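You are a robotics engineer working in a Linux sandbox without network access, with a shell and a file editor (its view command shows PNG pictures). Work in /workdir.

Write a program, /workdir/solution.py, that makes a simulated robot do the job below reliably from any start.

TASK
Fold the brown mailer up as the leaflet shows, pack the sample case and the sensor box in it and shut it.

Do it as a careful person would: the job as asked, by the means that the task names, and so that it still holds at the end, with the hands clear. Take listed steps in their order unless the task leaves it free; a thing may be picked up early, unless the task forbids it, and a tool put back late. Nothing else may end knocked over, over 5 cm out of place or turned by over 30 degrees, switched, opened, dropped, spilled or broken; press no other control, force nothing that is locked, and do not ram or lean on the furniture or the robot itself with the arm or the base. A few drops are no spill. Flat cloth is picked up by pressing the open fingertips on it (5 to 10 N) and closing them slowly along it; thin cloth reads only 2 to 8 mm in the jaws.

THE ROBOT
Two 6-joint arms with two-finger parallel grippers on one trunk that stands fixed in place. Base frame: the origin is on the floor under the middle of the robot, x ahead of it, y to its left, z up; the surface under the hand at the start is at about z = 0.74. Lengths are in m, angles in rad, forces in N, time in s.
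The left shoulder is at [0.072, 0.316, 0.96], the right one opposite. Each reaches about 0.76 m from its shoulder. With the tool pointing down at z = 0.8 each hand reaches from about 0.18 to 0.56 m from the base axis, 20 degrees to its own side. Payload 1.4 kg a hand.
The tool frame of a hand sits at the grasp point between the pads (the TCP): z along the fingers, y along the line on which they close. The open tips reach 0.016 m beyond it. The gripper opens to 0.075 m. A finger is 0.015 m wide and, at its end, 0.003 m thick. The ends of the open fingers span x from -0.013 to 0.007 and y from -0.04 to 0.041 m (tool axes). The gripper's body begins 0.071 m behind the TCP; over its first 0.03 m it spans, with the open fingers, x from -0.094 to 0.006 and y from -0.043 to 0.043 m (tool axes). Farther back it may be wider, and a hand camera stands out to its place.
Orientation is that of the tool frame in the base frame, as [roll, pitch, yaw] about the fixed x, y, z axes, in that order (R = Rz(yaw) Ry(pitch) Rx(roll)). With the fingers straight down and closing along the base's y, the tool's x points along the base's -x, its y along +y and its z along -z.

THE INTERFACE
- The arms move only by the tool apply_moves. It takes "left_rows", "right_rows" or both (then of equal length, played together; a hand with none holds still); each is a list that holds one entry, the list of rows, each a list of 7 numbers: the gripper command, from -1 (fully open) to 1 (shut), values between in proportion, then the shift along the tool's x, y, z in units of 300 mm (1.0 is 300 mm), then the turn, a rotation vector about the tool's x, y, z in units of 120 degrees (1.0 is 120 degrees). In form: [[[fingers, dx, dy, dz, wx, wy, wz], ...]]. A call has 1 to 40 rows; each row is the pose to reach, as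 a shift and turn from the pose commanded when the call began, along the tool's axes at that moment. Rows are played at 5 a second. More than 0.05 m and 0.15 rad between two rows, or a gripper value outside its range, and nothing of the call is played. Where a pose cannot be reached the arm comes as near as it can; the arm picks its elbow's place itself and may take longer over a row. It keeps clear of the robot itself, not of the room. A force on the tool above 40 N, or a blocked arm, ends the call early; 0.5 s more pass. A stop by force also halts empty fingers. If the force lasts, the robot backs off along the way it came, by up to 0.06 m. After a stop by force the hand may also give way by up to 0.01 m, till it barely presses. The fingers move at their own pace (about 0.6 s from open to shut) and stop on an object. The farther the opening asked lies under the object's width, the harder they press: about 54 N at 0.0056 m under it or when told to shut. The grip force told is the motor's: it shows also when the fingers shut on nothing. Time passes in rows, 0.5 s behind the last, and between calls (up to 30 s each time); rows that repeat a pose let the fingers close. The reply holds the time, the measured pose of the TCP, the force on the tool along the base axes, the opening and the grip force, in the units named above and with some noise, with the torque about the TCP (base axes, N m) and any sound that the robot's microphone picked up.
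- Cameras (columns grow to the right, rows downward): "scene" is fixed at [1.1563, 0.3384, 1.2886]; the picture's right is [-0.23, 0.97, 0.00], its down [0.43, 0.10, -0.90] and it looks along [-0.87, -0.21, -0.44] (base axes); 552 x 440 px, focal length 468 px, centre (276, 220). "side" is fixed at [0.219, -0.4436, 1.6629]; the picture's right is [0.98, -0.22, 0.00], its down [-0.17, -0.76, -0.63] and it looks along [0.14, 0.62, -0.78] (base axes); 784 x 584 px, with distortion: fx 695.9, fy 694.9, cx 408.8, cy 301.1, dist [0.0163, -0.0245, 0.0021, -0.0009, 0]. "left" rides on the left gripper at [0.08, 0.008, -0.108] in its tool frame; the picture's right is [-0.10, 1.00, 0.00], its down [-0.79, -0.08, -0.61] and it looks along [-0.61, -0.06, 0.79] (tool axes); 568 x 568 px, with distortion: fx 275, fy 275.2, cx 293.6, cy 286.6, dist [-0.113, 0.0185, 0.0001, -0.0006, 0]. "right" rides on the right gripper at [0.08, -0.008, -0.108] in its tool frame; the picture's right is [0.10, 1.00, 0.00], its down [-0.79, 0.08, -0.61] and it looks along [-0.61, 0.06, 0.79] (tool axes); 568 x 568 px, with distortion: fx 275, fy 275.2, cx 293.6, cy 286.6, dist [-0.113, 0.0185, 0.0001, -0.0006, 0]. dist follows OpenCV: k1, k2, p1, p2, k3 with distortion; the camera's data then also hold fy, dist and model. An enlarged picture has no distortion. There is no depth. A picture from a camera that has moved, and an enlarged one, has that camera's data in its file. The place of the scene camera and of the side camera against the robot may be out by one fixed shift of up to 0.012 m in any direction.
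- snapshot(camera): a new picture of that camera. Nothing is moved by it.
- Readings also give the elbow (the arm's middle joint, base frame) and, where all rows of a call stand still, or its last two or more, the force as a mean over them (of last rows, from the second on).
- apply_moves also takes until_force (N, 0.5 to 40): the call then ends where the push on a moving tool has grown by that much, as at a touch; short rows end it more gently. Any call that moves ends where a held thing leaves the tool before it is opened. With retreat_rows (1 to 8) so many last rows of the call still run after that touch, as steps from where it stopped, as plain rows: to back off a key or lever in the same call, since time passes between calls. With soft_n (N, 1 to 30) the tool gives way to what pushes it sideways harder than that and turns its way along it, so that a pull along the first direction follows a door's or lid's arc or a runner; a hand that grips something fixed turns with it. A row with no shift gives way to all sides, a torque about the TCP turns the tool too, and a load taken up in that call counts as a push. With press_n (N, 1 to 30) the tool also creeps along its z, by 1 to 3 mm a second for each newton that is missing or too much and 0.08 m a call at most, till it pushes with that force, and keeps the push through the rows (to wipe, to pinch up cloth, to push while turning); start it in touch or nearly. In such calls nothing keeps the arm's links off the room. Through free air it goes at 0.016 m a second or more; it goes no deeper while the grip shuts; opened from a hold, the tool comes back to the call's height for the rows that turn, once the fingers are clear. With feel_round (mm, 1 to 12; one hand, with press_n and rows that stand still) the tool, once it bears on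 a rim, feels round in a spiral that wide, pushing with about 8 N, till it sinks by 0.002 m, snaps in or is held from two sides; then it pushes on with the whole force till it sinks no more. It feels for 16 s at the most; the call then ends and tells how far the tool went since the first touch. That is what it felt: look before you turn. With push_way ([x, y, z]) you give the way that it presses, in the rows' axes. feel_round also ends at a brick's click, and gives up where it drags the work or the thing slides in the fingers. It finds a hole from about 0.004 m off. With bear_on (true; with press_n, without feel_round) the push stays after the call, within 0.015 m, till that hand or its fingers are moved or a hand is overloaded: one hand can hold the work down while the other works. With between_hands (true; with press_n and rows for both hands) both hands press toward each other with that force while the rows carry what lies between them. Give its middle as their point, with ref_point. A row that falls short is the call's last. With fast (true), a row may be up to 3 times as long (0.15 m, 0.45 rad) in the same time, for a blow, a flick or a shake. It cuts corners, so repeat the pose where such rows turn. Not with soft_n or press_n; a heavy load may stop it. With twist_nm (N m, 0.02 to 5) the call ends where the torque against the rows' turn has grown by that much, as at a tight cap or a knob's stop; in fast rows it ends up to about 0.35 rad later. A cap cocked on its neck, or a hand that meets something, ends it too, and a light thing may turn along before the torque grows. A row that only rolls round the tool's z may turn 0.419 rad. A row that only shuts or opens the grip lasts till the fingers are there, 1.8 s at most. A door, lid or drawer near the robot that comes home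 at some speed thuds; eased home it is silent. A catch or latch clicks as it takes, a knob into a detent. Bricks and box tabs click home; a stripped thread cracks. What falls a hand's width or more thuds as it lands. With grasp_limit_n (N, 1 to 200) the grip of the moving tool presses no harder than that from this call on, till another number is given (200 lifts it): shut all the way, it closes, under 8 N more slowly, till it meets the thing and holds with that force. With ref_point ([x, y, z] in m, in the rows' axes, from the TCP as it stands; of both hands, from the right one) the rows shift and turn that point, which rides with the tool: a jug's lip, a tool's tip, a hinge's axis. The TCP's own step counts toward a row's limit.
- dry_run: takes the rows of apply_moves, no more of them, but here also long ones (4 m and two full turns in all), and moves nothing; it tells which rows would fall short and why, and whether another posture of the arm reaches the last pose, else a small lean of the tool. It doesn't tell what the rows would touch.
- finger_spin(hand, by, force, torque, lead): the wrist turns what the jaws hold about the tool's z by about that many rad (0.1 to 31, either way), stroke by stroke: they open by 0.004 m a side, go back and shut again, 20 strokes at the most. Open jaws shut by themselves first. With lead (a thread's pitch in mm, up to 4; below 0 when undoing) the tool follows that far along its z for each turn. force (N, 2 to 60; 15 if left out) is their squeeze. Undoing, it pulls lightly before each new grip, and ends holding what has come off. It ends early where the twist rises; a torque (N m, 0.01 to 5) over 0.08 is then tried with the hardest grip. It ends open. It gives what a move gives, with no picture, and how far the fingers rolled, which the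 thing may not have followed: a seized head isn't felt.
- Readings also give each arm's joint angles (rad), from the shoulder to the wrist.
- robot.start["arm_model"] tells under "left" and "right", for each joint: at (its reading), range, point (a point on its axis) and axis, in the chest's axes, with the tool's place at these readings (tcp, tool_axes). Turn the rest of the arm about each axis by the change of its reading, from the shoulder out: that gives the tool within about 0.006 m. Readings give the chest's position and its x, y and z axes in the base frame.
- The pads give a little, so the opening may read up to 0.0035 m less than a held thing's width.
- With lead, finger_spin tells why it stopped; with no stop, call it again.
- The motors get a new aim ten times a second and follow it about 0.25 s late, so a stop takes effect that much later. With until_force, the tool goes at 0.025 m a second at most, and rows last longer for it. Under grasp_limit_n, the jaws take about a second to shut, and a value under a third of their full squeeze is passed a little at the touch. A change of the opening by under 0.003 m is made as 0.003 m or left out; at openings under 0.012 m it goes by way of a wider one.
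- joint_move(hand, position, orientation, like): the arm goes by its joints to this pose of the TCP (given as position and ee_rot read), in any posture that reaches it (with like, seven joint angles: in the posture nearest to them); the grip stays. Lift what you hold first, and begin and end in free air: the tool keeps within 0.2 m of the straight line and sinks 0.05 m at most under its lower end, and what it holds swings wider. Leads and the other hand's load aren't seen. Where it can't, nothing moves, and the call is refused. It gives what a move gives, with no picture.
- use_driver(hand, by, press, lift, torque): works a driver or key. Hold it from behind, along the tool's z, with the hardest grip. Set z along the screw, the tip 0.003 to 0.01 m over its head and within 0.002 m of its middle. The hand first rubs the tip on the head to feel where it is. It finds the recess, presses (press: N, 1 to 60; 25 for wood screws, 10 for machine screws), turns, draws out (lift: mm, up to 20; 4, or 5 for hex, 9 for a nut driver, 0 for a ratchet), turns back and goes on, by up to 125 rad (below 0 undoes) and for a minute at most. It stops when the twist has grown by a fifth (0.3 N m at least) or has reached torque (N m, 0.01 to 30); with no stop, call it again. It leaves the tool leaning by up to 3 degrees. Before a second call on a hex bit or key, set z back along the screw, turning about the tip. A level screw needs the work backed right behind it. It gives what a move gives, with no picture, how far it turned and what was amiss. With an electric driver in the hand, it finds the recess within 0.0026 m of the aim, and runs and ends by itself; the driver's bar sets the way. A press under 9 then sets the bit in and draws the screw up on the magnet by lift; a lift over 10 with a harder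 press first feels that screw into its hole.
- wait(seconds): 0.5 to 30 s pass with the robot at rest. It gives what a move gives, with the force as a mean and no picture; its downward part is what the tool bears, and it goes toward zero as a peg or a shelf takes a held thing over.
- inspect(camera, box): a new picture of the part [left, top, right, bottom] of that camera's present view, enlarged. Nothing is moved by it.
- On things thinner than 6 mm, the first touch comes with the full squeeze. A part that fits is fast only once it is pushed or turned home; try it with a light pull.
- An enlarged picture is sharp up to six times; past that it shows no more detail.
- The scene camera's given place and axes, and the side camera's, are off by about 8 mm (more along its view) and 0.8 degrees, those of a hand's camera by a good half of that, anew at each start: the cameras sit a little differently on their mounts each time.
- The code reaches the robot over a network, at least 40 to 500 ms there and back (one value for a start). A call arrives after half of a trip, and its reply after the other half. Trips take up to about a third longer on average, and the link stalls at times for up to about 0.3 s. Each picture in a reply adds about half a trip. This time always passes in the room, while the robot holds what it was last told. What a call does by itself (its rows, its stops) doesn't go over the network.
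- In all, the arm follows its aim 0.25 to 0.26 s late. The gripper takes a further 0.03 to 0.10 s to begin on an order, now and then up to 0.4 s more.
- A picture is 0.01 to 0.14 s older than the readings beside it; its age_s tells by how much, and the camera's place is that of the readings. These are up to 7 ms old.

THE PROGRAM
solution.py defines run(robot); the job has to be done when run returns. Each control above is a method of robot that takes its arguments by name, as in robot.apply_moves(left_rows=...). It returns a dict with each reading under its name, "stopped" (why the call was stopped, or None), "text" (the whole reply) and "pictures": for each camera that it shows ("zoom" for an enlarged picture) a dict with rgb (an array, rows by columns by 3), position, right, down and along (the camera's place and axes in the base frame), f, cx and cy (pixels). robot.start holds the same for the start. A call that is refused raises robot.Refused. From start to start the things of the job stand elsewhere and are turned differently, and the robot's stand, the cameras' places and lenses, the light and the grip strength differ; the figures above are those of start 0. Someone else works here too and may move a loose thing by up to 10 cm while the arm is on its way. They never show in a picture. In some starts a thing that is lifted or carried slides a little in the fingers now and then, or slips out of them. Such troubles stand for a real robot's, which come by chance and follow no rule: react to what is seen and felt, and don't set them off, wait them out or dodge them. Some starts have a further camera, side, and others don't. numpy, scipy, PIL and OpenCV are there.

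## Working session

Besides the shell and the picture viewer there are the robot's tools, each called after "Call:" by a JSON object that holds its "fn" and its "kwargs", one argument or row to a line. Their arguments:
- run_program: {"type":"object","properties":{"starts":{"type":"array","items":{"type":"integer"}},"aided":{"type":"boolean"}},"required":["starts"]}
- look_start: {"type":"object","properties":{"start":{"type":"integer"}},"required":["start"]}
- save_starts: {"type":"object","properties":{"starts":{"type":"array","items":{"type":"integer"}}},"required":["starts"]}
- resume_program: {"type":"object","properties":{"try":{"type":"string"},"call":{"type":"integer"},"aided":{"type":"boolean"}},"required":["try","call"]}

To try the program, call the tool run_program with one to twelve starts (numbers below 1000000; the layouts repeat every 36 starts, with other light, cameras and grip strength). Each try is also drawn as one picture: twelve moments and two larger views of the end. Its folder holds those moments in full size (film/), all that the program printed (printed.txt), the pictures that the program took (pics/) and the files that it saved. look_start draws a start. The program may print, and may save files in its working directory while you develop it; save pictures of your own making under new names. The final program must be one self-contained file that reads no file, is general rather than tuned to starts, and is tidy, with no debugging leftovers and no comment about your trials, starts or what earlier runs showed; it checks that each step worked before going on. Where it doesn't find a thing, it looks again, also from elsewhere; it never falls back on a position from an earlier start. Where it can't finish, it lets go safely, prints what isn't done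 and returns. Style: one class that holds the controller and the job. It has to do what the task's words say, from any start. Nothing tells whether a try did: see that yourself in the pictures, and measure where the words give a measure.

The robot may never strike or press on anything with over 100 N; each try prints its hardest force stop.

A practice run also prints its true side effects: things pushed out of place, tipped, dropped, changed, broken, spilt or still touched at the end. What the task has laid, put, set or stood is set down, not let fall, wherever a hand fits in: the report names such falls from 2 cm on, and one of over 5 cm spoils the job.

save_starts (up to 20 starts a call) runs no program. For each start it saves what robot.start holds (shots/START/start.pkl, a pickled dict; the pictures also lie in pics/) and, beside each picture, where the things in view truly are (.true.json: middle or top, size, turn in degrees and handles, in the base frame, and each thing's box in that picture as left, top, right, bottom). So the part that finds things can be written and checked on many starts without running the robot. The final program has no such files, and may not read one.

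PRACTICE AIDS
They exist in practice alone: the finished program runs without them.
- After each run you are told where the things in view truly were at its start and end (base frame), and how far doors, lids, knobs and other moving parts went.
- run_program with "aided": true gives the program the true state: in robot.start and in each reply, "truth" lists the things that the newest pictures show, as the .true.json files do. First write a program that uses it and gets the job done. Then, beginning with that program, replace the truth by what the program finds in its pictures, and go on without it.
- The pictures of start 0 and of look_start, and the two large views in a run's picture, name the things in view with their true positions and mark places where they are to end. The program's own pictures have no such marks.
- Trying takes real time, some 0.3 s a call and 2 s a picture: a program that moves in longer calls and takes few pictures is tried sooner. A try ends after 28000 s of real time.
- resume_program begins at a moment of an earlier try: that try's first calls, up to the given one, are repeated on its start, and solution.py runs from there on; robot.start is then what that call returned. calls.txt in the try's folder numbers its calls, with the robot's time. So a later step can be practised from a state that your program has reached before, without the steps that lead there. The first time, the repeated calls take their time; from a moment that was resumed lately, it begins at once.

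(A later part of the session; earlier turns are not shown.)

```bash
cd /workdir && cat src/e_fold.py
```

```text
    # ------------------------------------------------------------ the flat blank

    def holder(self, s, busy, line=0, aside=45):
        """A waypoint for pressing the blank down near a line y = const, with room for the other hand, or None."""
        def pressing(x, y, out, ahead, roll):
            R = lean(about(Z, s * roll) @ -X, ahead, -s * out)
            return pose(R, carried(self.box, (x, y, CARD)) + 7 * np.hypot(*R[:2, 2]) * Z - R @ TIP), 0

        def ways(waypoint):
            return {s: [(pose(p=45 * Z) @ waypoint[0], 0), waypoint, (self.bearable(s, waypoint[0], -28 * Z)[1], 0)], -s: busy}

        spots = np.vstack([grid((-80, -45, 0, 45, 80), (-98, -45, 0, 45, 98, 165)), grid((-140, 140), (-40, 0, 40))])
        usual = -aside * s * self.box[1, :2]
        spots = [(x, y, np.linalg.norm(usual - (x, y))) for x, y in spots if abs(y - line) < 95
                 and leeway(inverse(s, pressing(x, y, 20, 0, 0)[0])) > -0.25]
        variants = sorted(itertools.product(spots, (20, 30, 10, 40, 0), (0, -15, 15, -30), (0, -45, 45)),
                          key=lambda v: v[0][2] / 4 + abs(v[1] - 20) + abs(v[2]) + abs(v[3]) / 3)
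        holds = (pressing(x, y, *rest) for (x, y, _), *rest in variants)
        return self.choose((hold for hold in holds if self.bearable(s, hold[0], -28 * Z)[0][2] < -18), ways, 30)

    def bear_down(self, s, waypoint, force):
        self.travel(s, (pose(p=25 * Z) @ waypoint[0], 0))
        self.go(s, waypoint, step=6, hold=0)
        self.press(s, -force * Z)

    def ease_off(self, s, height=45):
        if self.push[s].any():
            self.press(s, NO_PUSH, hold=2)
            self.go(s, self.by(s, height * Z), hold=0)

    def prying(self, panel, flip, lean_by):
        """Waypoints of the outer of the open fingers for each phase of creasing an ear or a side wall.

        The finger lifts the card by friction on its end face, about the fold nearest to the edge. Once
        that fold has taken a set, the finger gets under the card and sweeps the whole panel over.
        """
        (hinge, edge, radius, slant, top, *_), out = CREASES[panel], panel[1] * X

        def arc(angle, radius, tilt=5, z=0, knee=0):
            (cos, sin), R = polar(angle), lean(flip * TOWARD_ROBOT, panel[1] * tilt, lean_by)
            point = hinge + knee * out + (radius - knee) * (cos * out + sin * Z) + (z + 5 * abs(R[1, 2])) * Z
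            return self.at(point, R, OPEN, TIP + np.sign(R[:, 1] @ out) * OPEN / 2 * Y)

        lift = [arc(angle, edge, knee=max(0, edge - 66)) for angle in (12, 24, 37, 50)]
        sweep = [arc(angle, radius, slant, 3 + slant / 10) for angle in np.linspace(0, top, 10)]
        return {'hover': [arc(self.value(panel) / 2, edge + 16, z=30)],
                'touch': [arc(0, edge + 12, z=12), arc(0, edge + 9, z=-1), arc(0, edge, z=-1)],
                'ease': [arc(0, edge, z=4)], 'lift': lift[:2], 'bend': lift[2:],
                'sweep': [arc(35, edge + 25), arc(15, edge + 25, slant), arc(0, edge + 15, slant, 8), *sweep],
                'leave': [*sweep[-2:4:-1], arc(50, edge + 15, slant), arc(55, edge + 30, 15, 10)]}

    def plan_crease(self, panel):
        """Hand, its phases and the other hand's hold for creasing a panel where the blank lies, or None."""
        def busy(phases):
            return [*phases['hover'], phases['touch'][-1], *phases['sweep'][1:3], phases['sweep'][-1]]

        hinge = CREASES[panel][0]
        for s in sorted(SIDES, key=lambda t: np.linalg.norm(SHOULDER[t] - carried(self.box, hinge * (1.4, 1, 0)))):
            ways = (self.prying(panel, flip, lean_by) for lean_by in (0, 10, -10, 20, -20, 30, -30) for flip in SIDES)
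            phases = self.choose(ways, lambda phases: {s: busy(phases)})
            held = self.push[-s].any() and abs(self.fingertip(-s)[1] - hinge[1]) < 102
            if phases and held and self.spare({s: busy(phases), -s: [self.by(-s)]}) > 20:
                return s, phases, self.by(-s)
            hold = phases and self.holder(-s, busy(phases), hinge[1])
            if hold:
                return s, phases, hold
        return None

    def creased(self, panel):
        return self.value(panel) > 0.75 * CREASES[panel][-1]

    def pry(self, s, phases, out, force):
        """Lift a flat panel by its edge; tells whether the edge held the finger back to the end."""
        self.go(s, *phases['touch'], step=3, hold=0)
        self.press(s, -force * out - 2 * Z)
        for phase, down, step in (('ease', 0.2, 0.7), ('lift', 0.2, 8), ('bend', 0.55, 8)):
            self.rep(s,phase)
            if self.lag(s) @ out < -11:
                return False
            self.go(s, *phases[phase], push=-force * unit(out + down * Z), step=step, hold=0)
        self.rep(s,'pried')
        return self.lag(s) @ out > -11

    def crease(self, panel):
        """While one hand holds the blank down, lift an ear or a side wall by its edge and bend it over till it stays up."""
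        out, (*_, least, rest) = panel[1] * X, CREASES[panel]
        for force in least + np.array([0, 1.5, 3, 0]):
            plan = self.plan_crease(panel)
            if plan is None:
                raise RuntimeError(f'the {panel[0]} is out of reach')
            s, phases, hold = plan
            before = np.linalg.inv(self.box)
            if not (self.push[-s].any() and np.allclose(hold[0], self.aim(-s))):
                for t in SIDES:
                    self.ease_off(t)
                self.approach({s: self.shifted(*phases['hover'], 30 * Z), -s: self.shifted(hold, 25 * Z)})
                self.sight(-s)
                self.bear_down(-s, (self.box @ before @ hold[0], 0), 28)
            self.travel(s, *phases['hover'])
            self.doubt('mailer', NUDGED)
            self.sight(s)
            phases = {name: [(self.box @ before @ T, gap) for T, gap in way] for name, way in phases.items()}
            if self.value(panel) < 10 and not self.pry(s, phases, out, force):
                self.go(s, *phases['hover'], push=NO_PUSH)
                self.sight(s)
            self.go(s, *phases['sweep'][:3], push=NO_PUSH, hold=0)
            self.rep(s,'set')
            self.go(s, *phases['sweep'][3:], step=10)
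            self.rep(s,'swept')
            self.go(s, *phases['leave'], step=15)
            self.expect({panel: rest}, 8)
            if panel in EARS:
                self.doubt(PANELS[panel][0], 1)
            else:
                self.expect(side_wall(panel[1], rest, 9), 5)
            self.sight(s, {}, {panel: rest / 2}, {panel: 5})
            if self.creased(panel):
                return
        raise RuntimeError(f'the {panel[0]} does not stay up')

    def by_ear(self, ear, lean_by, flip=1, depth=35, along=35):
        """Waypoints, by the angles of the ear and its wall, for a hand that pinches an ear from its free end."""
        wall, s = ear[0].split()[0], ear[1]
        point = s * (105 + depth), (66.5 + along) * (1 if wall == 'back' else -1)
        way = np.array([-s, -1]) * polar(lean_by)

        def pinch(angle, wall_angle=self.value(wall), gap=0, back=0):
            return self.pinching(ear, {wall: wall_angle, ear: angle}, point, way, (0, -flip), gap, back)

        return pinch

    def face(self, s, waypoint):
        """Go to a waypoint just short of the mailer, and look from there."""
        self.travel(s, waypoint)
        self.doubt('mailer', NUDGED / 2)
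        return self.sight(s)

    def take(self, s, *way):
        """Bring the open fingers about a panel, and close them on it at the last waypoint."""
        self.go(s, *way[:-1], step=10, hold=0)
        self.go(s, way[-1], hold=4)
        self.rep(s,'pinch')
        self.check_pinch(s)

    def check_pinch(self, s):
        if not 0.8 < self.read_gap(s) < 5:
            raise RuntimeError('the fingers missed the card')

    def release(self, s, waypoint, gap=56, back=45):
        self.go(s, waypoint, step=10, hold=0)
        self.go(s, (waypoint[0], gap), push=NO_PUSH, hold=3)
        self.go(s, self.by(s, back=back))

    def along(self, way, poses):
        """Waypoints that keep their place on the mailer while it goes through poses."""
        return [(pose_ @ np.linalg.inv(self.box) @ T, gap) for (T, gap), pose_ in zip(way, poses)]

    def lies_at(self, x, slack):
        """Whether the mailer lies square before the robot, x away."""
        miss = self.value('mailer') - (x, 0, -90)
        return (abs(np.r_[miss[:2], wrapped(miss[2])]) < slack * np.array([7, 12, 2.5])).all()

    def toward(self, x, count, lateness=1):
        """Poses of the mailer on its way to lying square before the robot, x away."""
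        now = self.value('mailer')
        way = np.array([x - now[0], -now[1], wrapped(-90 - now[2])])
        return [planar(*now + way * (k / count) ** lateness) for k in range(1, count + 1)]

    def haul(self, ways, poses, **options):
        """Take the mailer, which the hands pinch, through poses on the table, and the hands through waypoints on it."""
        self.move({s: self.along(way, poses) for s, way in ways.items()}, **{'step': 14, 'turn': 4, **options})
        self.state[SCENE][:3] = flat(poses[-1])
        self.doubt('mailer', NUDGED * 1.5)

    def plan_haul(self, plan):
        """The ear, hand and pinch that take the blank farthest along a plan, the ear's angle, and how far."""
        offers = []
        for ear in EARS:
            raised = self.value(ear) > 50
            if not raised and (carried(self.box, CREASES[ear][0] + 65 * ear[1] * X)[0] < self.depth - 530
                               or self.plan_crease(ear) is None):
                continue
            for lean_by, angle, flip, s in itertools.product((0, 15, -15, 30, -30), (85, 65, 105), SIDES, SIDES):
                pinch = self.by_ear(ear, lean_by, flip)
                way = [[pinch(angle), pinch(75, gap=56, back=45)], [pinch(angle), pinch(angle, gap=56, back=45)]]
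                count = len([*itertools.takewhile(lambda T: self.spare(
                    {s: self.along(way[T is not plan[0]], [T, T])}) > 15, plan)])
                offers.append((count - (not raised) * min(2, count / 3), ear, s, pinch, angle, count))
                if count == len(plan):
                    break
        offers = [offer for offer in offers if offer[-1] >= min(len(plan), 5)]
        return max(offers, key=by_score)[1:] if offers else None

    def shoves(self, goal):
        """Pushes on the blank's rim, as the fingertip's track and the blank's poses, the most helpful first."""
        offers, items = [], placed(self.scene)
        for x, y, u, v in RIM:
            point, way = np.array([x, y, 0]), -np.array([u, v, 0])
            turn = np.cross(point - PIVOT, way)[2] / 150 ** 2
            step = pose(p=PIVOT) @ planar(*way[:2], np.degrees(turn)) @ pose(p=-PIVOT)
            step = np.linalg.matrix_power(step, int(20 / (1 + (150 * turn) ** 2)))
            poses = [self.box]
            while len(poses) < 7:
                poses.append(poses[-1] @ step)
                outline = carried(poses[-1], OUTLINE)
                if outline[:, 0].max() > self.depth - 5 or min(
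                        from_things(np.c_[outline, np.zeros(len(outline))], items)[len(PANELS):]) < 12:
                    break
                track = np.array([carried(self.box, point - 20 * way), *[carried(T, point - 5 * way) for T in poses]])
                if sample(self.table, table_cell(track)).min() > 15 and len(poses) > 2:
                    offers.append((np.square(outline - carried(goal, OUTLINE)).mean(), track, poses[-1]))
        return [offer[1:] for offer in sorted(offers, key=by_score)]

    def shove(self, goal):
        """Push the blank some way toward a pose with the shut fingertips, which trail on the table."""
        for track, after in self.shoves(goal):
            def trailing(s, tilt, roll):
                R = lean(about(Z, roll) @ unit(SHOULDER[s] - track[0]), *tilt * unit(track[-1] - track[0])[:2])
                return s, [(pose(R, point + 7 * np.hypot(*R[:2, 2]) * Z - R @ TIP), 0) for point in track]

            variants = itertools.starmap(trailing, itertools.product(SIDES, (12, 24), (0, 60, -60)))
            s, way = self.choose(variants, lambda variant: dict([variant])) or (None, None)
            if way and self.headroom(s, pose(p=30 * Z) @ way[0][0], 0) > 15:
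                break
        else:
            raise RuntimeError('the blank is out of reach')
        self.retire(-s)
        self.bear_down(s, way[0], 2.5)
        self.rep(s,'down')
        self.go(s, *way[1:], step=7)
        self.rep(s,'shoved')
        self.ease_off(s)
        self.retire(s)
        place, _ = self.search('blank', [self.shoot(t) for t in SIDES], flat(after), (70, 70, 25))
        self.believe('mailer', place, (10, 10, 3))
        for t in SIDES:
            self.sight(t)

    def place_blank(self, slack=1):
        """Bring the flat blank before the robot with its lid pointing away, leading it by a raised ear."""
        goal = np.array([self.flat_x, 0, -90])
        for _ in range(16):
            if self.lies_at(self.flat_x, slack):
                return
            slack = 1
            self.tell=False
            plan = self.slide_plan(goal)
            for t in SIDES:
                self.ease_off(t)
            offer = self.plan_haul(plan)
            if offer is None:
                self.note('shove',self.value('mailer'))
                self.shove(plan[:7][-1])
                continue
            ear, s, pinch, angle, count = offer
            self.tell=True; self.note('haul',ear,s,angle,count,len(self.slide_plan(goal)))
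            if not self.creased(ear):
                self.crease(ear)
            for t in SIDES:
                self.ease_off(t)
            self.retire(-s)
            self.face(s, pinch(75, gap=56, back=45))
            self.take(s, pinch(75, gap=56), pinch(75))
            self.go(s, pinch(angle), hold=0)
            self.haul({s: [pinch(angle)] * count}, self.slide_plan(goal)[:count], hold=2)
            self.rep(s,'hauled')
            self.release(s, pinch(angle))
            self.doubt(ear, 5)
            self.sight(s)
        raise RuntimeError('the blank does not come into place')

    def crease_blank(self):
        """Place the blank, and crease its ears."""
        self.place_blank()
        for ear in EARS:
            if not self.creased(ear):
                self.place_blank(3)
                self.crease(ear)
        for s in SIDES:
            self.ease_off(s)
```

```bash
cd /workdir && cat src/e_walls.py src/z_end.py
```

```text
    # ------------------------------------------------------------ the walls

    def crank(self, wall, goal, x=None):
        """With the right hand on its ear, turn the front or back wall up to an angle, bringing the mailer to x.

        The lower the ear lies, the more upright and the farther out the fingers come in, to miss the side wall.
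        The mailer is moved late, when the lid has risen clear of what stands behind it.
        """
        def way(pinch):
            return [pinch(*angles) for angles in np.linspace(start, (ear_to, goal), 9)[1:]]

        def poses():
            return self.toward(x, 8, 3) if x else [self.box] * 8

        def entry(pinch, back):
            low = max(0, 66 - self.value(ear))
            return self.shifted(pinch(ear_from + low, start[1], 56, back), low * np.array([1.6, 0, -0.4]))

        ear, (ear_from, ear_to, *spot) = (wall + ' ear', RIGHT), (80, 85, 38, 35) if goal < 70 else (75, 91, 30, 43)
        start = ear_from, self.value(wall)
        pinch = self.choose((self.by_ear(ear, lean_by, 1, *spot) for lean_by in range(-40, 60, 3)), lambda pinch: {
            RIGHT: [entry(pinch, 30), entry(pinch, 0), pinch(*start), *self.along(way(pinch), poses())[3::4]]}, np.inf)
        if pinch is None:
            raise RuntimeError(f'the {wall} wall is out of reach')
        self.face(RIGHT, entry(pinch, 30))
        self.take(RIGHT, entry(pinch, 0), pinch(*start, 44), pinch(*start))
        self.haul({RIGHT: way(pinch)}, poses(), push={RIGHT: -5 * Z}, late=True, step=8)
        self.rep(RIGHT,'top')
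        self.expect({wall: goal}, 4)
        return pinch

    def crease_wall(self, wall, goal, x):
        """Bend the front or back wall up so that it stays raised, and leave the mailer at x."""
        rest = 0.55 * goal - (10 if wall == 'back' else 5)
        if self.value(wall) > 0.6 * rest and abs(self.value('mailer')[0] - x) < 12:
            return
        self.retire(LEFT)
        pinch = self.crank(wall, goal, x)
        self.go(RIGHT, *[pinch(85, angle) for angle in np.linspace(goal, rest, 4)[1:3]], step=10, hold=0)
        self.release(RIGHT, pinch(85, rest + 2), back=30)
        self.expect({wall: rest}, 4)
        self.expect({(wall + ' ear', RIGHT): 64})
        self.retire(RIGHT)
        self.sight(RIGHT, {}, {wall: 0})
        if self.value(wall) < 0.6 * rest:
            raise RuntimeError(f'the {wall} wall does not stay up')

    def level(self):
        """Press down the floor of a blank that has tipped onto its lid."""
        hold = self.holder(LEFT, [self.rest(RIGHT)], aside=0)
        if hold is None:
            raise RuntimeError('the blank is out of reach')
        self.travel(LEFT, self.shifted(hold, 90 * Z))
        self.go(LEFT, hold, step=4, hold=0)
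        self.press(LEFT, -4 * Z, hold=6)
        self.believe('tilt', 0, 0.01)
        self.ease_off(LEFT, 90)
        self.retire(LEFT)
        self.doubt('mailer', NUDGED)
        self.sight(LEFT)

    def raise_front(self):
        """Get a finger under the front wall, sweep it up, pinch it, and so bring the mailer to its place."""
        def arc(angle, radius, tilt, z):
            (cos, sin), (ahead, out) = polar(angle), polar(tilt)
            R = frame((-0.27, out, -ahead), X)
            return self.at((72, -66.5 - radius * cos, radius * sin + z), R, OPEN, TIP - np.sign(R[1, 1]) * OPEN / 2 * Y)

        def pinch(angle, gap=0):
            waypoint = self.pinching('front', {'front': angle}, (72, -106.5), (-0.27, 1), (1, 0), gap)
            return self.shifted(waypoint, folded('front', {'front': angle})[:3, 2] * max(gap / 2 - 1.5, 0))

        def entry():
            if self.value('front') > 35:
                return arc(35, 80, 10, 50), arc(35, 78, 25, 15), arc(30, 70, 25, 2), arc(28, 55, 25, 2), arc(25, 45, 25, 2)
            return arc(0, 72, 10, 70), arc(0, 72, 25, 25), arc(0, 70, 25, 6), arc(0, 55, 25, 6), arc(10, 50, 25, 4)

        hold = self.holder(LEFT, [entry()[2], arc(65, 42, 25, 2), pinch(93)], aside=0)
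        if hold is None:
            raise RuntimeError('the front wall is out of reach')
        self.approach({LEFT: self.shifted(hold, 25 * Z), RIGHT: entry()[0]})
        self.bear_down(LEFT, hold, 25)
        self.doubt('mailer', NUDGED / 2)
        self.sight(RIGHT)
        self.go(RIGHT, *entry()[1:3], step=12, hold=0)
        self.go(RIGHT, *entry()[3:], step=6, hold=0)
        self.go(RIGHT, arc(25, 42, 25, 2), arc(35, 42, 25, 2), step=6, push=(0, 3, 3), hold=0)
        self.peek(RIGHT,'swept')
        self.go(RIGHT, *[arc(angle, 42, 25, 2) for angle in (45, 55, 65)], step=6, push=(0, 5, 2.5))
        self.peek(RIGHT,'swept')
        self.go(RIGHT, *[pinch(65, gap) for gap in (60, 45, 30, 15, 0)], step=4, hold=3)
        self.peek(RIGHT,'pinch')
        self.check_pinch(RIGHT)
        self.go(RIGHT, *map(pinch, (75, 85, 93)), step=6, push=(0, 2, -6))
        self.peek(RIGHT,'up')
        self.trim[RIGHT] = self.lag(RIGHT) * Z
        self.go(RIGHT, pinch(93), push=-3 * Z)
        self.ease_off(LEFT, 90)
        self.expect({'front': 91}, 3)
        self.expect({('front ear', s): 84 for s in SIDES})
        self.haul({RIGHT: [pinch(93)] * 2}, self.toward(self.tray_x, 2), step=8)
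        self.peek(RIGHT,'hauled')
        self.settle(RIGHT, (1, 1, 0))
        self.go(RIGHT, pinch(96), push=-10 * Z, hold=3)
        self.peek(RIGHT,'hauled')

    def straddle(self, s, height=0, roll=0, gap=68):
        """The waypoint at which the slanted edges of the open fingers lie across the top of a side of the mailer."""
        R = about(X, roll) @ lean(-s * X, 30 * s)
        return self.at((107 * s, -gap / 2 - 2, 60 + height), R, gap, np.array([-28, -np.sign(R[1, 1]) * (gap / 2 + 2), -11]))

    def stand_walls(self):
        """Stand the front and back walls up; the left hand keeps them so by bearing on their ears.

        It then spreads its fingers a little, so that the walls don't lean into the way of the side wall.
        """
        self.raise_front()
        self.travel(LEFT, self.straddle(LEFT, 70, 14))
        self.sight(LEFT)
        self.go(LEFT, self.straddle(LEFT, 20, 14))
        self.settle(LEFT, (1, 1, 0))
        self.go(LEFT, self.straddle(LEFT, 0, 14), step=4, hold=0)
        self.press(LEFT, -12 * Z)
        self.rep(LEFT,'press')
        self.grip(RIGHT, 50, push=NO_PUSH)
        self.go(RIGHT, self.by(RIGHT, (25, 0, 70)))
        self.doubt('front', 4)
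        self.crank('back', 91)
        self.go(LEFT, self.straddle(LEFT), turn=2.3, push=-24 * Z, hold=3)
        self.rep(LEFT,'both')
        self.grip(RIGHT, 24, hold=4, push=NO_PUSH)
        self.go(RIGHT, self.by(RIGHT, (0, -5, 50)), self.at((125, -10, 150), lean(TOWARD_ROBOT, 10, -20), 24), step=15)
        self.grip(LEFT, OPEN)
        self.expect({'front': 89, 'back': 90}, 2)
        self.expect({ear: 84 for ear in EARS})
        for panel in TOP:
            self.doubt(panel, 3)
        self.sight(RIGHT)
        if min(self.value('front'), self.value('back')) < 83:
            raise RuntimeError('the walls do not stand')

    def astride(self, s, x, z, tilt, gap):
        """The waypoint that has the inner fingertip at x, z over a side of the mailer, the wrist tilted outward."""
        R = frame((-s * polar(tilt)[1], 0.34, -polar(tilt)[0]), TOWARD_ROBOT)
        return self.at((s * x, -12, z), R, gap, TIP - np.sign(s * R[0, 1]) * gap / 2 * Y)

    def roll_side(self, s):
        """Turn a side wall up and roll its inner half over the ears; a slanted finger presses the ridge down."""
        def finger(*where):
            return self.astride(s, *where)

        def on_wall(outer, fold, tilt, gap, off=1):
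            x, _, z = carried(folded(('inner', s), side_wall(s, outer, fold)), (198 * s, 0, -off))
            return finger(s * x, z, tilt, gap)

        self.face(s, finger(215, 170, 20, 45))
        if self.value(('outer', s)) < 20:
            raise RuntimeError(f'the {NAME[s]} side wall has been pressed flat')
        if self.value(('ridge', s)) + self.value(('inner', s)) < 50:
            self.go(s, finger(225, 90, 42, 45), step=30, hold=0)
            self.go(s, on_wall(self.value(('outer', s)), 7, 42, 45, 8), step=15, hold=0)
            self.go(s, on_wall(65, 10, 42, 45), on_wall(80, 14, 45, 48), on_wall(91, 20, 48, 50), step=8)
            self.rep(s,'upright')
            self.go(s, *[on_wall(91, fold, 55, 52) for fold in (28, 36, 45)], step=6, push=(-3 * s, 0, -4))
        else:
            self.go(s, finger(125, 140, 42, OPEN), finger(118, 85, 42, OPEN), hold=0)
            self.go(s, finger(95, 86, 42, OPEN), finger(56, 102, 42, OPEN), step=8)
            self.peek(s,'upright')
            self.go(s, finger(80, 70, 55, 56), step=6, push=(-3 * s, 0, -2))
        self.peek(s,'level')
        self.go(s, finger(86, 60, 58, 52), step=4, push=(-3 * s, 0, -5), hold=0)
        self.press(s, (-4 * s, 0, -14))
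        self.peek(s,'ridge')
        self.go(s, finger(86, 57, 30, 44), finger(86, 48, 5, 36), step=5, push=(-s, 0, -5), hold=0)
        self.peek(s,'past')
        self.go(s, finger(84, 26, 0, 39), step=4, push=-4 * Z)
        self.rep(s,'deep')

    def push_tabs(self, s):
        """Squeeze a rolled side wall together, and bear down with a grip so light that the pads drag its tabs home."""
        self.go(s, self.astride(s, 89, 26, 0, 31), self.astride(s, 93, 26, 0, 23), self.astride(s, 105, 26, 0, 0),
                step=30, hold=5, push=NO_PUSH)
        for _ in range(4):
            self.grip(s, 0, hold=5, grasp_limit_n=16)
            self.note('grip',self.read_gap(s),self.reply[NAME[s]+'_finger_force'])
            if self.read_gap(s) < 9.8 and self.reply[NAME[s] + '_finger_force'] < 25:
                break
            self.grip(s, self.read_gap(s) + 5, hold=2, grasp_limit_n=200)
            self.grip(s, 0, hold=5)
        self.heard, height = '', self.fingertip(s)[2]
        for force, squeeze in ((24, 16), (34, 16), (34, 10)):
            if 'click' not in self.heard and self.fingertip(s)[2] > height - 12:
                self.go(s, self.by(s), push=(4 * s, force / 4, -force), hold=5, grasp_limit_n=squeeze)
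                self.peek(s,force); self.note(self.reply[NAME[s]+'_force'],self.reply[NAME[s]+'_finger_force'],self.fingertip(s)[2])
        self.go(s, self.astride(s, 105, self.fingertip(s)[2], 0, 0), push=NO_PUSH, hold=2)
        self.grip(s, 30, grasp_limit_n=200)
        self.go(s, self.astride(s, 90, 95, 0, 30), hold=0)

    def seat(self, s):
        """Bear down on a rolled side wall, which presses its tabs home and holds the mailer."""
        self.travel(s, self.straddle(s, 40, gap=64), self.straddle(s, 22, gap=64))
        self.go(s, self.straddle(s, 8, gap=64), step=5, hold=0)
        self.press(s, -26 * Z, hold=4)
        self.peek(s,'seat'); self.note(self.reply[NAME[s]+'_force'])

    def unseat(self, s):
        self.press(s, NO_PUSH)
        self.go(s, self.by(s, (0, -10, 50)), self.by(s, (40 * s, -20, 100)))

    def latch(self, s):
        """Roll a side wall in and lock it, while the other hand holds the mailer."""
        for _ in range(3):
            self.roll_side(s)
            self.push_tabs(s)
            self.expect(side_wall(s, 90, 90), 3)
            self.expect({(ear, s): 90 for ear in ('front ear', 'back ear')}, 1)
            for panel in TOP:
                self.doubt(panel, 2)
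            self.seat(s)
            self.unseat(s)
            self.sight(s, {}, side_wall(s, 48, 54))
            if self.value(('outer', s)) > 80:
                held = {name: angle for name, angle in TRAY.items() if name[-1] != -s}
                self.locked.update(held)
                return self.expect(held, 0.5)
        raise RuntimeError(f'the {NAME[s]} side wall does not stay locked')

    def fold_tray(self):
        """Stand the front and back walls up, and lock the side walls over their ears."""
        if not self.locked:
            if self.value('tilt') > 8:
                self.level()
            if self.value('front') < 35:
                if not self.lies_at(self.wall_x, 10):
                    self.place_blank()
                self.crease_wall('back', 63, self.wall_x)
                self.crease_wall('front', 42, self.wall_x)
            elif not self.lies_at(self.tray_x + 5, 2.5):
                self.crease_wall('back', 88, self.tray_x + 5)
            for s in SIDES:
                if self.value(('outer', s)) < 42:
                    self.crease(('outer', s))
            for s in SIDES:
                self.ease_off(s)
            self.stand_walls()
            self.latch(RIGHT)
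        self.seat(RIGHT)
        if self.push[LEFT].any():
            self.unseat(LEFT)
        self.latch(LEFT)
        self.unseat(RIGHT)

def run(robot):
    Packer(robot).work()
```

```bash
cd /workdir && cat src/d_job.py
```

```text
    # ------------------------------------------------------------ finding things

    def attempt(self, what, act, tries=4):
        """Do a step, and after a mishap let go, find the mailer again and repeat it."""
        for tried in range(tries):
            try:
                if tried:
                    self.let_go()
                    self.find_mailer()
                return act()
            except RuntimeError as mishap:
                self.mishap(mishap)
                if tried == tries - 1:
                    raise
                print(f'Trying again to {what}: {mishap}.')

    def let_go(self):
        """Set down what is carried, open the fingers a little, draw both hands back and take them out of the way."""
        if self.load:
            self.lift(95)
            self.park()
        for s in SIDES:
            if self.headroom(s, *self.by(s)) < 25:
                self.grip(s, max(self.gap[s], min(self.read_gap(s) + 14, OPEN)), push=NO_PUSH, grasp_limit_n=200)
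                self.go(s, self.by(s, (0, 0, 15), back=50))
        for s in sorted(SIDES, key=lambda t: self.route(t, *self.rest(t, self.gap[t]))[1]):
            self.retire(s)

    def overview(self, sides=SIDES, aside=0):
        """Pictures of the whole table."""
        pictures = []
        for s in sides:
            for eye, target, roll in (((330, -400, 380), (470, -500, 0), -40), ((270, -300, 380), (380, -350, 0), 40),
                                      ((330, -200, 380), (470, 100, 0), 40), ((330, -200, 380), (470, -50, 0), -40)):
                eye, target = np.multiply(eye, (1, s, 1)), np.multiply(target, (1, s, 1))
                self.travel(s, self.viewpoint(s, eye - aside * (X / 2 + Z), target, s * roll))
                pictures.append(self.shoot(s))
            self.retire(s)
        return pictures

    def search(self, thing, pictures, middle, spread):
        table = cv2.morphologyEx(self.table, cv2.MORPH_CLOSE, np.ones((19, 19), 'u1')) if thing in ITEMS else None
        return hunt(self.views(pictures), marks(thing, self.scene), middle, spread, table)

    def sight(self, s, *guesses, picture=None):
        """Look, and insist that the mailer is seen."""
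        seen = self.look(s, *guesses, picture=picture)
        if seen['mailer'] < 0.5:
            raise RuntimeError('the mailer is not where it was')
        return seen

    def find_mailer(self):
        """Look the table over, and find where the mailer has got to and how it is folded."""
        for aside in (0, 60):
            pictures, state, cov = self.overview(aside=aside), self.state.copy(), self.cov.copy()
            place, _ = self.search('mailer', pictures, self.value('mailer'), (160, 160, 60))
            pictures = self.clearest(pictures, planar(*place))[:3]
            self.refold(pictures, [self.value('mailer'), place])
            if np.mean([self.look(picture['hand'], picture=picture)['mailer'] for picture in pictures]) > 0.55:
                return
            self.state, self.cov = state, cov
        raise RuntimeError('cannot find the mailer')

    def clearest(self, pictures, box):
        """Pictures in the order of how much they show of the blank at a pose."""
        return sorted(pictures, key=lambda picture: -shade(self.views([picture]), 'card', carried(box, OUTLINE))[1].sum())

    def survey(self):
        """Find the flat blank, the items, and the free part of the table."""
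        self.let_go()
        pictures = [picture for s in SIDES for picture in self.find_blank(s)]
        self.table = table_map(self.views(pictures), self.box)
        x, y, _ = TABLE_CELLS.transpose(2, 0, 1)
        self.depth = min(x[(self.table < 8) & (abs(y) < 150) & (x > 600)], default=900) + 4
        self.note('depth',self.depth)
        for item in ITEMS:
            self.find_item(item, pictures)

    def find_blank(self, s):
        """Find the flat blank with a hand whose flaws are not known yet, and learn them roughly."""
        for aside in (0, 40, 80):
            pictures, state, cov = self.overview([s], aside), self.state.copy(), self.cov.copy()
            place, score = self.search('blank', pictures, (420, 50, 0), (260, 400, 180))
            self.note('blank',place,score)
            self.believe('mailer', place, (30, 30, 5))
            if min([self.look(s, picture=picture)['mailer'] for picture in self.clearest(pictures, self.box)][:2]) > 0.6:
                self.attempt('measure the hands against the blank', lambda: self.calibrate(s, 3))
                return pictures
            self.state, self.cov = state, cov
        raise RuntimeError('cannot find the mailer')

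    def calibrate(self, s, count):
        """Look at the flat blank in varied postures, to learn where the hand and its camera truly are."""
        rng, middle, offers = np.random.default_rng(0), carried(self.box, (0, 60, 0)), []
        for _ in range(3000):
            R = lean(np.r_[polar(rng.uniform(0, 360)), 0], rng.uniform(-35, 5), -s * rng.uniform(-10, 40))
            sight = R @ unit(TIP - self.mount[s][:3, 3] + 15 * X)
            T = pose(R, middle - sight * rng.uniform(230, 330) - R @ self.mount[s][:3, 3])
            if self.spare({s: [(T, OPEN)]}) > 24 and self.headroom(s, T, OPEN) > 30:
                offers.append((T, inverse(s, T)))
            if len(offers) == 50:
                break
        chosen, tips = offers[:1], 0
        while chosen and len(chosen) < count:
            chosen.append(max(offers, key=lambda offer: min(np.linalg.norm(offer[1] - q) for _, q in chosen)))
        while chosen:
            T, _ = chosen.pop(int(np.argmin([abs(q - self.joints(s)).max() for _, q in chosen])))
            self.travel(s, (T, OPEN))
            picture = self.shoot(s)
            tips += self.find_fingertips(s, picture)
            if self.look(s, picture=picture)['mailer'] < 0.5:
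                raise RuntimeError('the mailer is not where it was')
        self.retire(s)
        if tips < 2:
            raise RuntimeError('the fingertips did not show')

    def find_item(self, item, pictures=()):
        for aside in (None, 0, 40, 80)[not pictures:]:
            pictures = pictures if aside is None else self.overview(aside=aside)
            place, score = self.search(item, pictures, (480, 50, 0), (350, 680, 180))
            self.note(item,place,score)
            if score > 0.55:
                return self.believe(item, (*place, 0), (6, 6, 6, 0.01))
        raise RuntimeError('cannot find the ' + item)

    # ------------------------------------------------------------ handling the items

    def grasps(self, item):
        """Ways to take an item across its width, as hand and tool pose in the item's frame, the upright first."""
        ways = grid(SIDES, SIDES, (0, 12, -12, 24, -24, 36, -36), (0, 6, -6), (0, 15, -15, 30, -30))
        for s, flip, along, across, offset in sorted(ways, key=lambda w: abs(w[2:]) @ (1, 3, 0.7)):
            R = lean(flip * X, along, across)
            low = (ITEMS[item][1] / 2 + 10) * abs(R[2, 1]) + 6 * abs(R[2, 0])
            yield int(s), pose(R, np.array([offset, 0, max(5, 2 + low)]) - R @ TIP)

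    def grasp(self, item, upright=False):
        """The best grasp within reach for an item where it lies, or None."""
        place = planar(*self.value(item))
        for s, hold in self.grasps(item):
            if upright and hold[2, 2] > -0.999:
                return None
            if all(self.reachable(s, pose(p=z * Z) @ place @ hold, OPEN, 18) for z in (0, 45)):
                return s, hold
        return None

    def still_there(self, s, item):
        """Look at an item from close by; if it has been moved, find it again."""
        before = self.value(item)
        self.doubt(item, (5, 5, 4, 0))
        if (self.look(s)[item] or 0) > 0.6:
            return np.linalg.norm(self.value(item) - before) < 12
        place, score = self.search(item, [self.shoot(s)], before[:3], (130, 130, 180))
        self.note(item,'near',place,score)
        self.believe(item, (*place, 0), (6, 6, 6, 0.01)) if score > 0.55 else self.find_item(item)
        return False

    def rake(self, item):
        """Draw an item that lies too far off nearer, with the shut fingertips pressed on its top."""
        def room(pull):
            corners = footprint(item, pose(p=pull) @ planar(*place))
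            return min(20, from_things(np.c_[corners, np.zeros((6, 2))], placed(self.scene))[:len(PANELS)].min())

        def raking(tilt, roll):
            R = lean(about(Z, roll) @ home, *tilt * home[:2])
            return [(pose(R, top + shift - R @ TIP), 0) for shift in (40 * Z, 0, pull)]

        place = self.value(item)
        top = np.r_[place[:2], ITEMS[item][2] + 4]
        s = min(SIDES, key=lambda t: np.linalg.norm(SHOULDER[t] - top))
        home = unit((SHOULDER[s] - top) * (1, 1, 0))
        pull = max((100 * about(Z, turn) @ home for turn in (0, 20, -20, 40, -40)), key=room)
        way = self.choose(itertools.starmap(raking, itertools.product((25, 35, 45, 55, 65), (90, -90))), lambda way: {s: way})
        if way is None:
            raise RuntimeError(f'the {item} is out of reach')
        self.travel(s, way[0])
        if self.still_there(s, item):
            shift = pose(p=(self.value(item) - place)[:3] * (1, 1, 0))
            self.bear_down(s, (shift @ way[1][0], 0), 4)
            self.go(s, (shift @ way[2][0], 0), step=7)
            self.rep(s,'raked')
            self.ease_off(s)
            self.believe(item, self.value(item) + np.r_[pull, 0], (10, 10, 10, 0.01))
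            self.still_there(s, item)

    def pick(self, item, upright=False):
        """Grasp an item; the load is then the hand, the item and the tool's pose in the item's frame."""
        for _ in range(6):
            way = self.grasp(item, upright) or self.grasp(item)
            if way is None:
                self.rake(item)
                continue
            s, hold = way
            if self.headroom(-s, *self.by(-s)) < 60:
                self.retire(-s)
            self.travel(s, (pose(p=45 * Z) @ planar(*self.value(item)) @ hold, OPEN))
            if self.still_there(s, item) and self.reachable(s, planar(*self.value(item)) @ hold, OPEN, 9):
                T = planar(*self.value(item)) @ hold
                self.go(s, (pose(p=28 * Z) @ T, OPEN), (T, OPEN), step=7, hold=2)
                self.grip(s, 0, hold=6, grasp_limit_n=12)
                self.rep(s,'grasp')
                if self.holds(s, item):
                    self.load = s, item, hold
                    return self.forget(item)
                self.grip(s, OPEN, grasp_limit_n=200)
                self.go(s, self.by(s, (0, 0, 45)))
        raise RuntimeError('cannot grasp the ' + item)

    def holds(self, s, item):
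        return abs(self.read_gap(s) - ITEMS[item][1]) < 6

    def carry(self, *way, **options):
        s, item, _ = self.load
        self.go(s, *[(T, 0) for T in way], **options)
        if not self.holds(s, item):
            self.unload(OPEN)
            self.go(s, self.by(s, (0, 0, 60)))
            self.retire(s)
            self.find_item(item)
            raise RuntimeError(f'the {item} slipped out')

    def lift(self, height):
        """Bring the load straight up or down to a height above the table."""
        s, _, hold = self.load
        self.carry(pose(p=(height - (self.aim(s) @ np.linalg.inv(hold))[2, 3]) * Z) @ self.aim(s), step=10)

    def unload(self, gap):
        self.grip(self.load[0], gap, hold=4, push=NO_PUSH, grasp_limit_n=200)
        self.load = None

    def slide_plan(self, goal):
        """Poses of the blank on its way to a goal; a long turn is made where the table has most room."""
        now = self.value('mailer')
        turn = wrapped(goal[2] - now[2])
        start, end = (carried(planar(*place), PIVOT)[:2] for place in (now, goal))
        stops = [np.r_[start, now[2]], np.r_[end, now[2] + turn]]
        if abs(turn) > 35:
            middle = min(end[0], self.depth - 295), end[1]
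            first = min(np.linalg.norm(middle - start) / 5, abs(turn) - 30) * np.sign(turn)
            stops[1:1] = np.r_[middle, now[2] + first], np.r_[middle, now[2] + turn - 25 * np.sign(turn)]
        path = [stops[0], *[p for a, b in zip(stops[:-1], stops[1:])
                            for p in np.linspace(a, b, int(abs((b - a) / (25, 25, 7)).max()) + 2)[1:]]]
        return [planar(*place) @ pose(p=-PIVOT) for place in path]

    def spare_place(self, item):
        """A function that tells how far a place for an item is from the mailer's way and from the table's edge."""
        outline = np.vstack([OUTLINE, grid((-200, 200), (-95, 95), [0])])
        swept = np.vstack([carried(T, outline)[:, :2] for T in self.slide_plan((self.flat_x, 0, -90))]
                          + [grid(range(260, 500, 20), (-265, 265))])

        def spare(place):
            corners = footprint(item, planar(*place))
            return np.linalg.norm(swept[:, None] - corners, axis=2).min(), sample(self.table, table_cell(corners)).min()

        return spare

    def swing(self, s, start, end):
        """Tool poses from one to another, turning the way that the wrist allows, without a dip."""
        way = [forward(s, q)[0] for q in np.linspace(inverse(s, start), inverse(s, end), 7)]
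        return [pose(T[:3, :3], p) for T, p in zip(way, np.linspace(start[:3, 3], end[:3, 3], 7))]

    def park(self):
        """Set the lifted load down out of the mailer's way, where it can be taken with an upright hand."""
        s, item, hold = self.load
        here = self.aim(s)
        up = pose(p=(here @ np.linalg.inv(hold))[2, 3] * Z)
        places = grid(range(240, 600, 20), -s * np.arange(240, 560, 15), range(0, 360, 30))
        room = np.array([*map(self.spare_place(item), places)])
        far = np.linalg.norm(places[:, :2] - SHOULDER[s][:2], axis=1)
        merit = np.minimum(np.minimum(room[:, 0], 3 * room[:, 1] - 30), 65) - np.maximum(far - 420, 0) / 2
        turned = abs(wrapped(places[:, 2] - flat(here @ np.linalg.inv(hold))[2]))
        merit -= np.linalg.norm(places[:, :2] - here[:2, 3], axis=1) / 40 + turned / 30
        for place in places[np.argsort(-merit)]:
            T = planar(*place) @ hold
            if self.reachable(s, T, 50) and all(self.reachable(s, P, 50) for P in self.swing(s, here, up @ T)[2::2]):
                break
        self.note('park',place)
        self.carry(*self.swing(s, here, up @ T))
        self.carry(pose(p=-Z) @ T, step=5)
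        self.unload(OPEN)
        self.believe(item, (*place, 0), (6, 6, 6, 0.01))
        self.go(s, self.by(s, (0, 0, 60)))
        if (self.look(s)[item] or 0) < 0.5:
            self.find_item(item)
        self.retire(s)

    def clear_away(self):
        for least, item in itertools.product((35, 15), ITEMS):
            if self.spare_place(item)(self.value(item))[0] < least or not self.grasp(item, upright=True):
                self.pick(item)
                self.lift(30)
                self.park()

    @property
    def flat_x(self):
        """How far from the robot the flat blank is worked on: its lid must stay short of what stands behind."""
        return max(np.clip(self.depth - 332, 325, 390), self.depth - 440)

    @property
    def standoff(self):
        """How much farther off the mailer must lie because the right hand reads nearer to the robot than it is."""
        T = pose(lean(-Y, -25, -15), (280, -80, 35))
        true, read = (from_body(RIGHT, balls(RIGHT, posture(RIGHT, T), OPEN)) for posture in (inverse, self.readings))
        return np.clip(true - read + self.caution - 12, 0, 30)

    @property
    def wall_x(self):
        """How far from the robot the front wall is raised."""
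        return max(390 + self.standoff, self.flat_x)

    @property
    def tray_x(self):
        """How far from the robot the side walls are rolled: the floor must lie wholly on the table."""
        return max(365 + self.standoff, self.depth - 464)

    @property
    def lid_x(self):
        """How far from the robot the lid is shut."""
        return 410 + self.standoff
```

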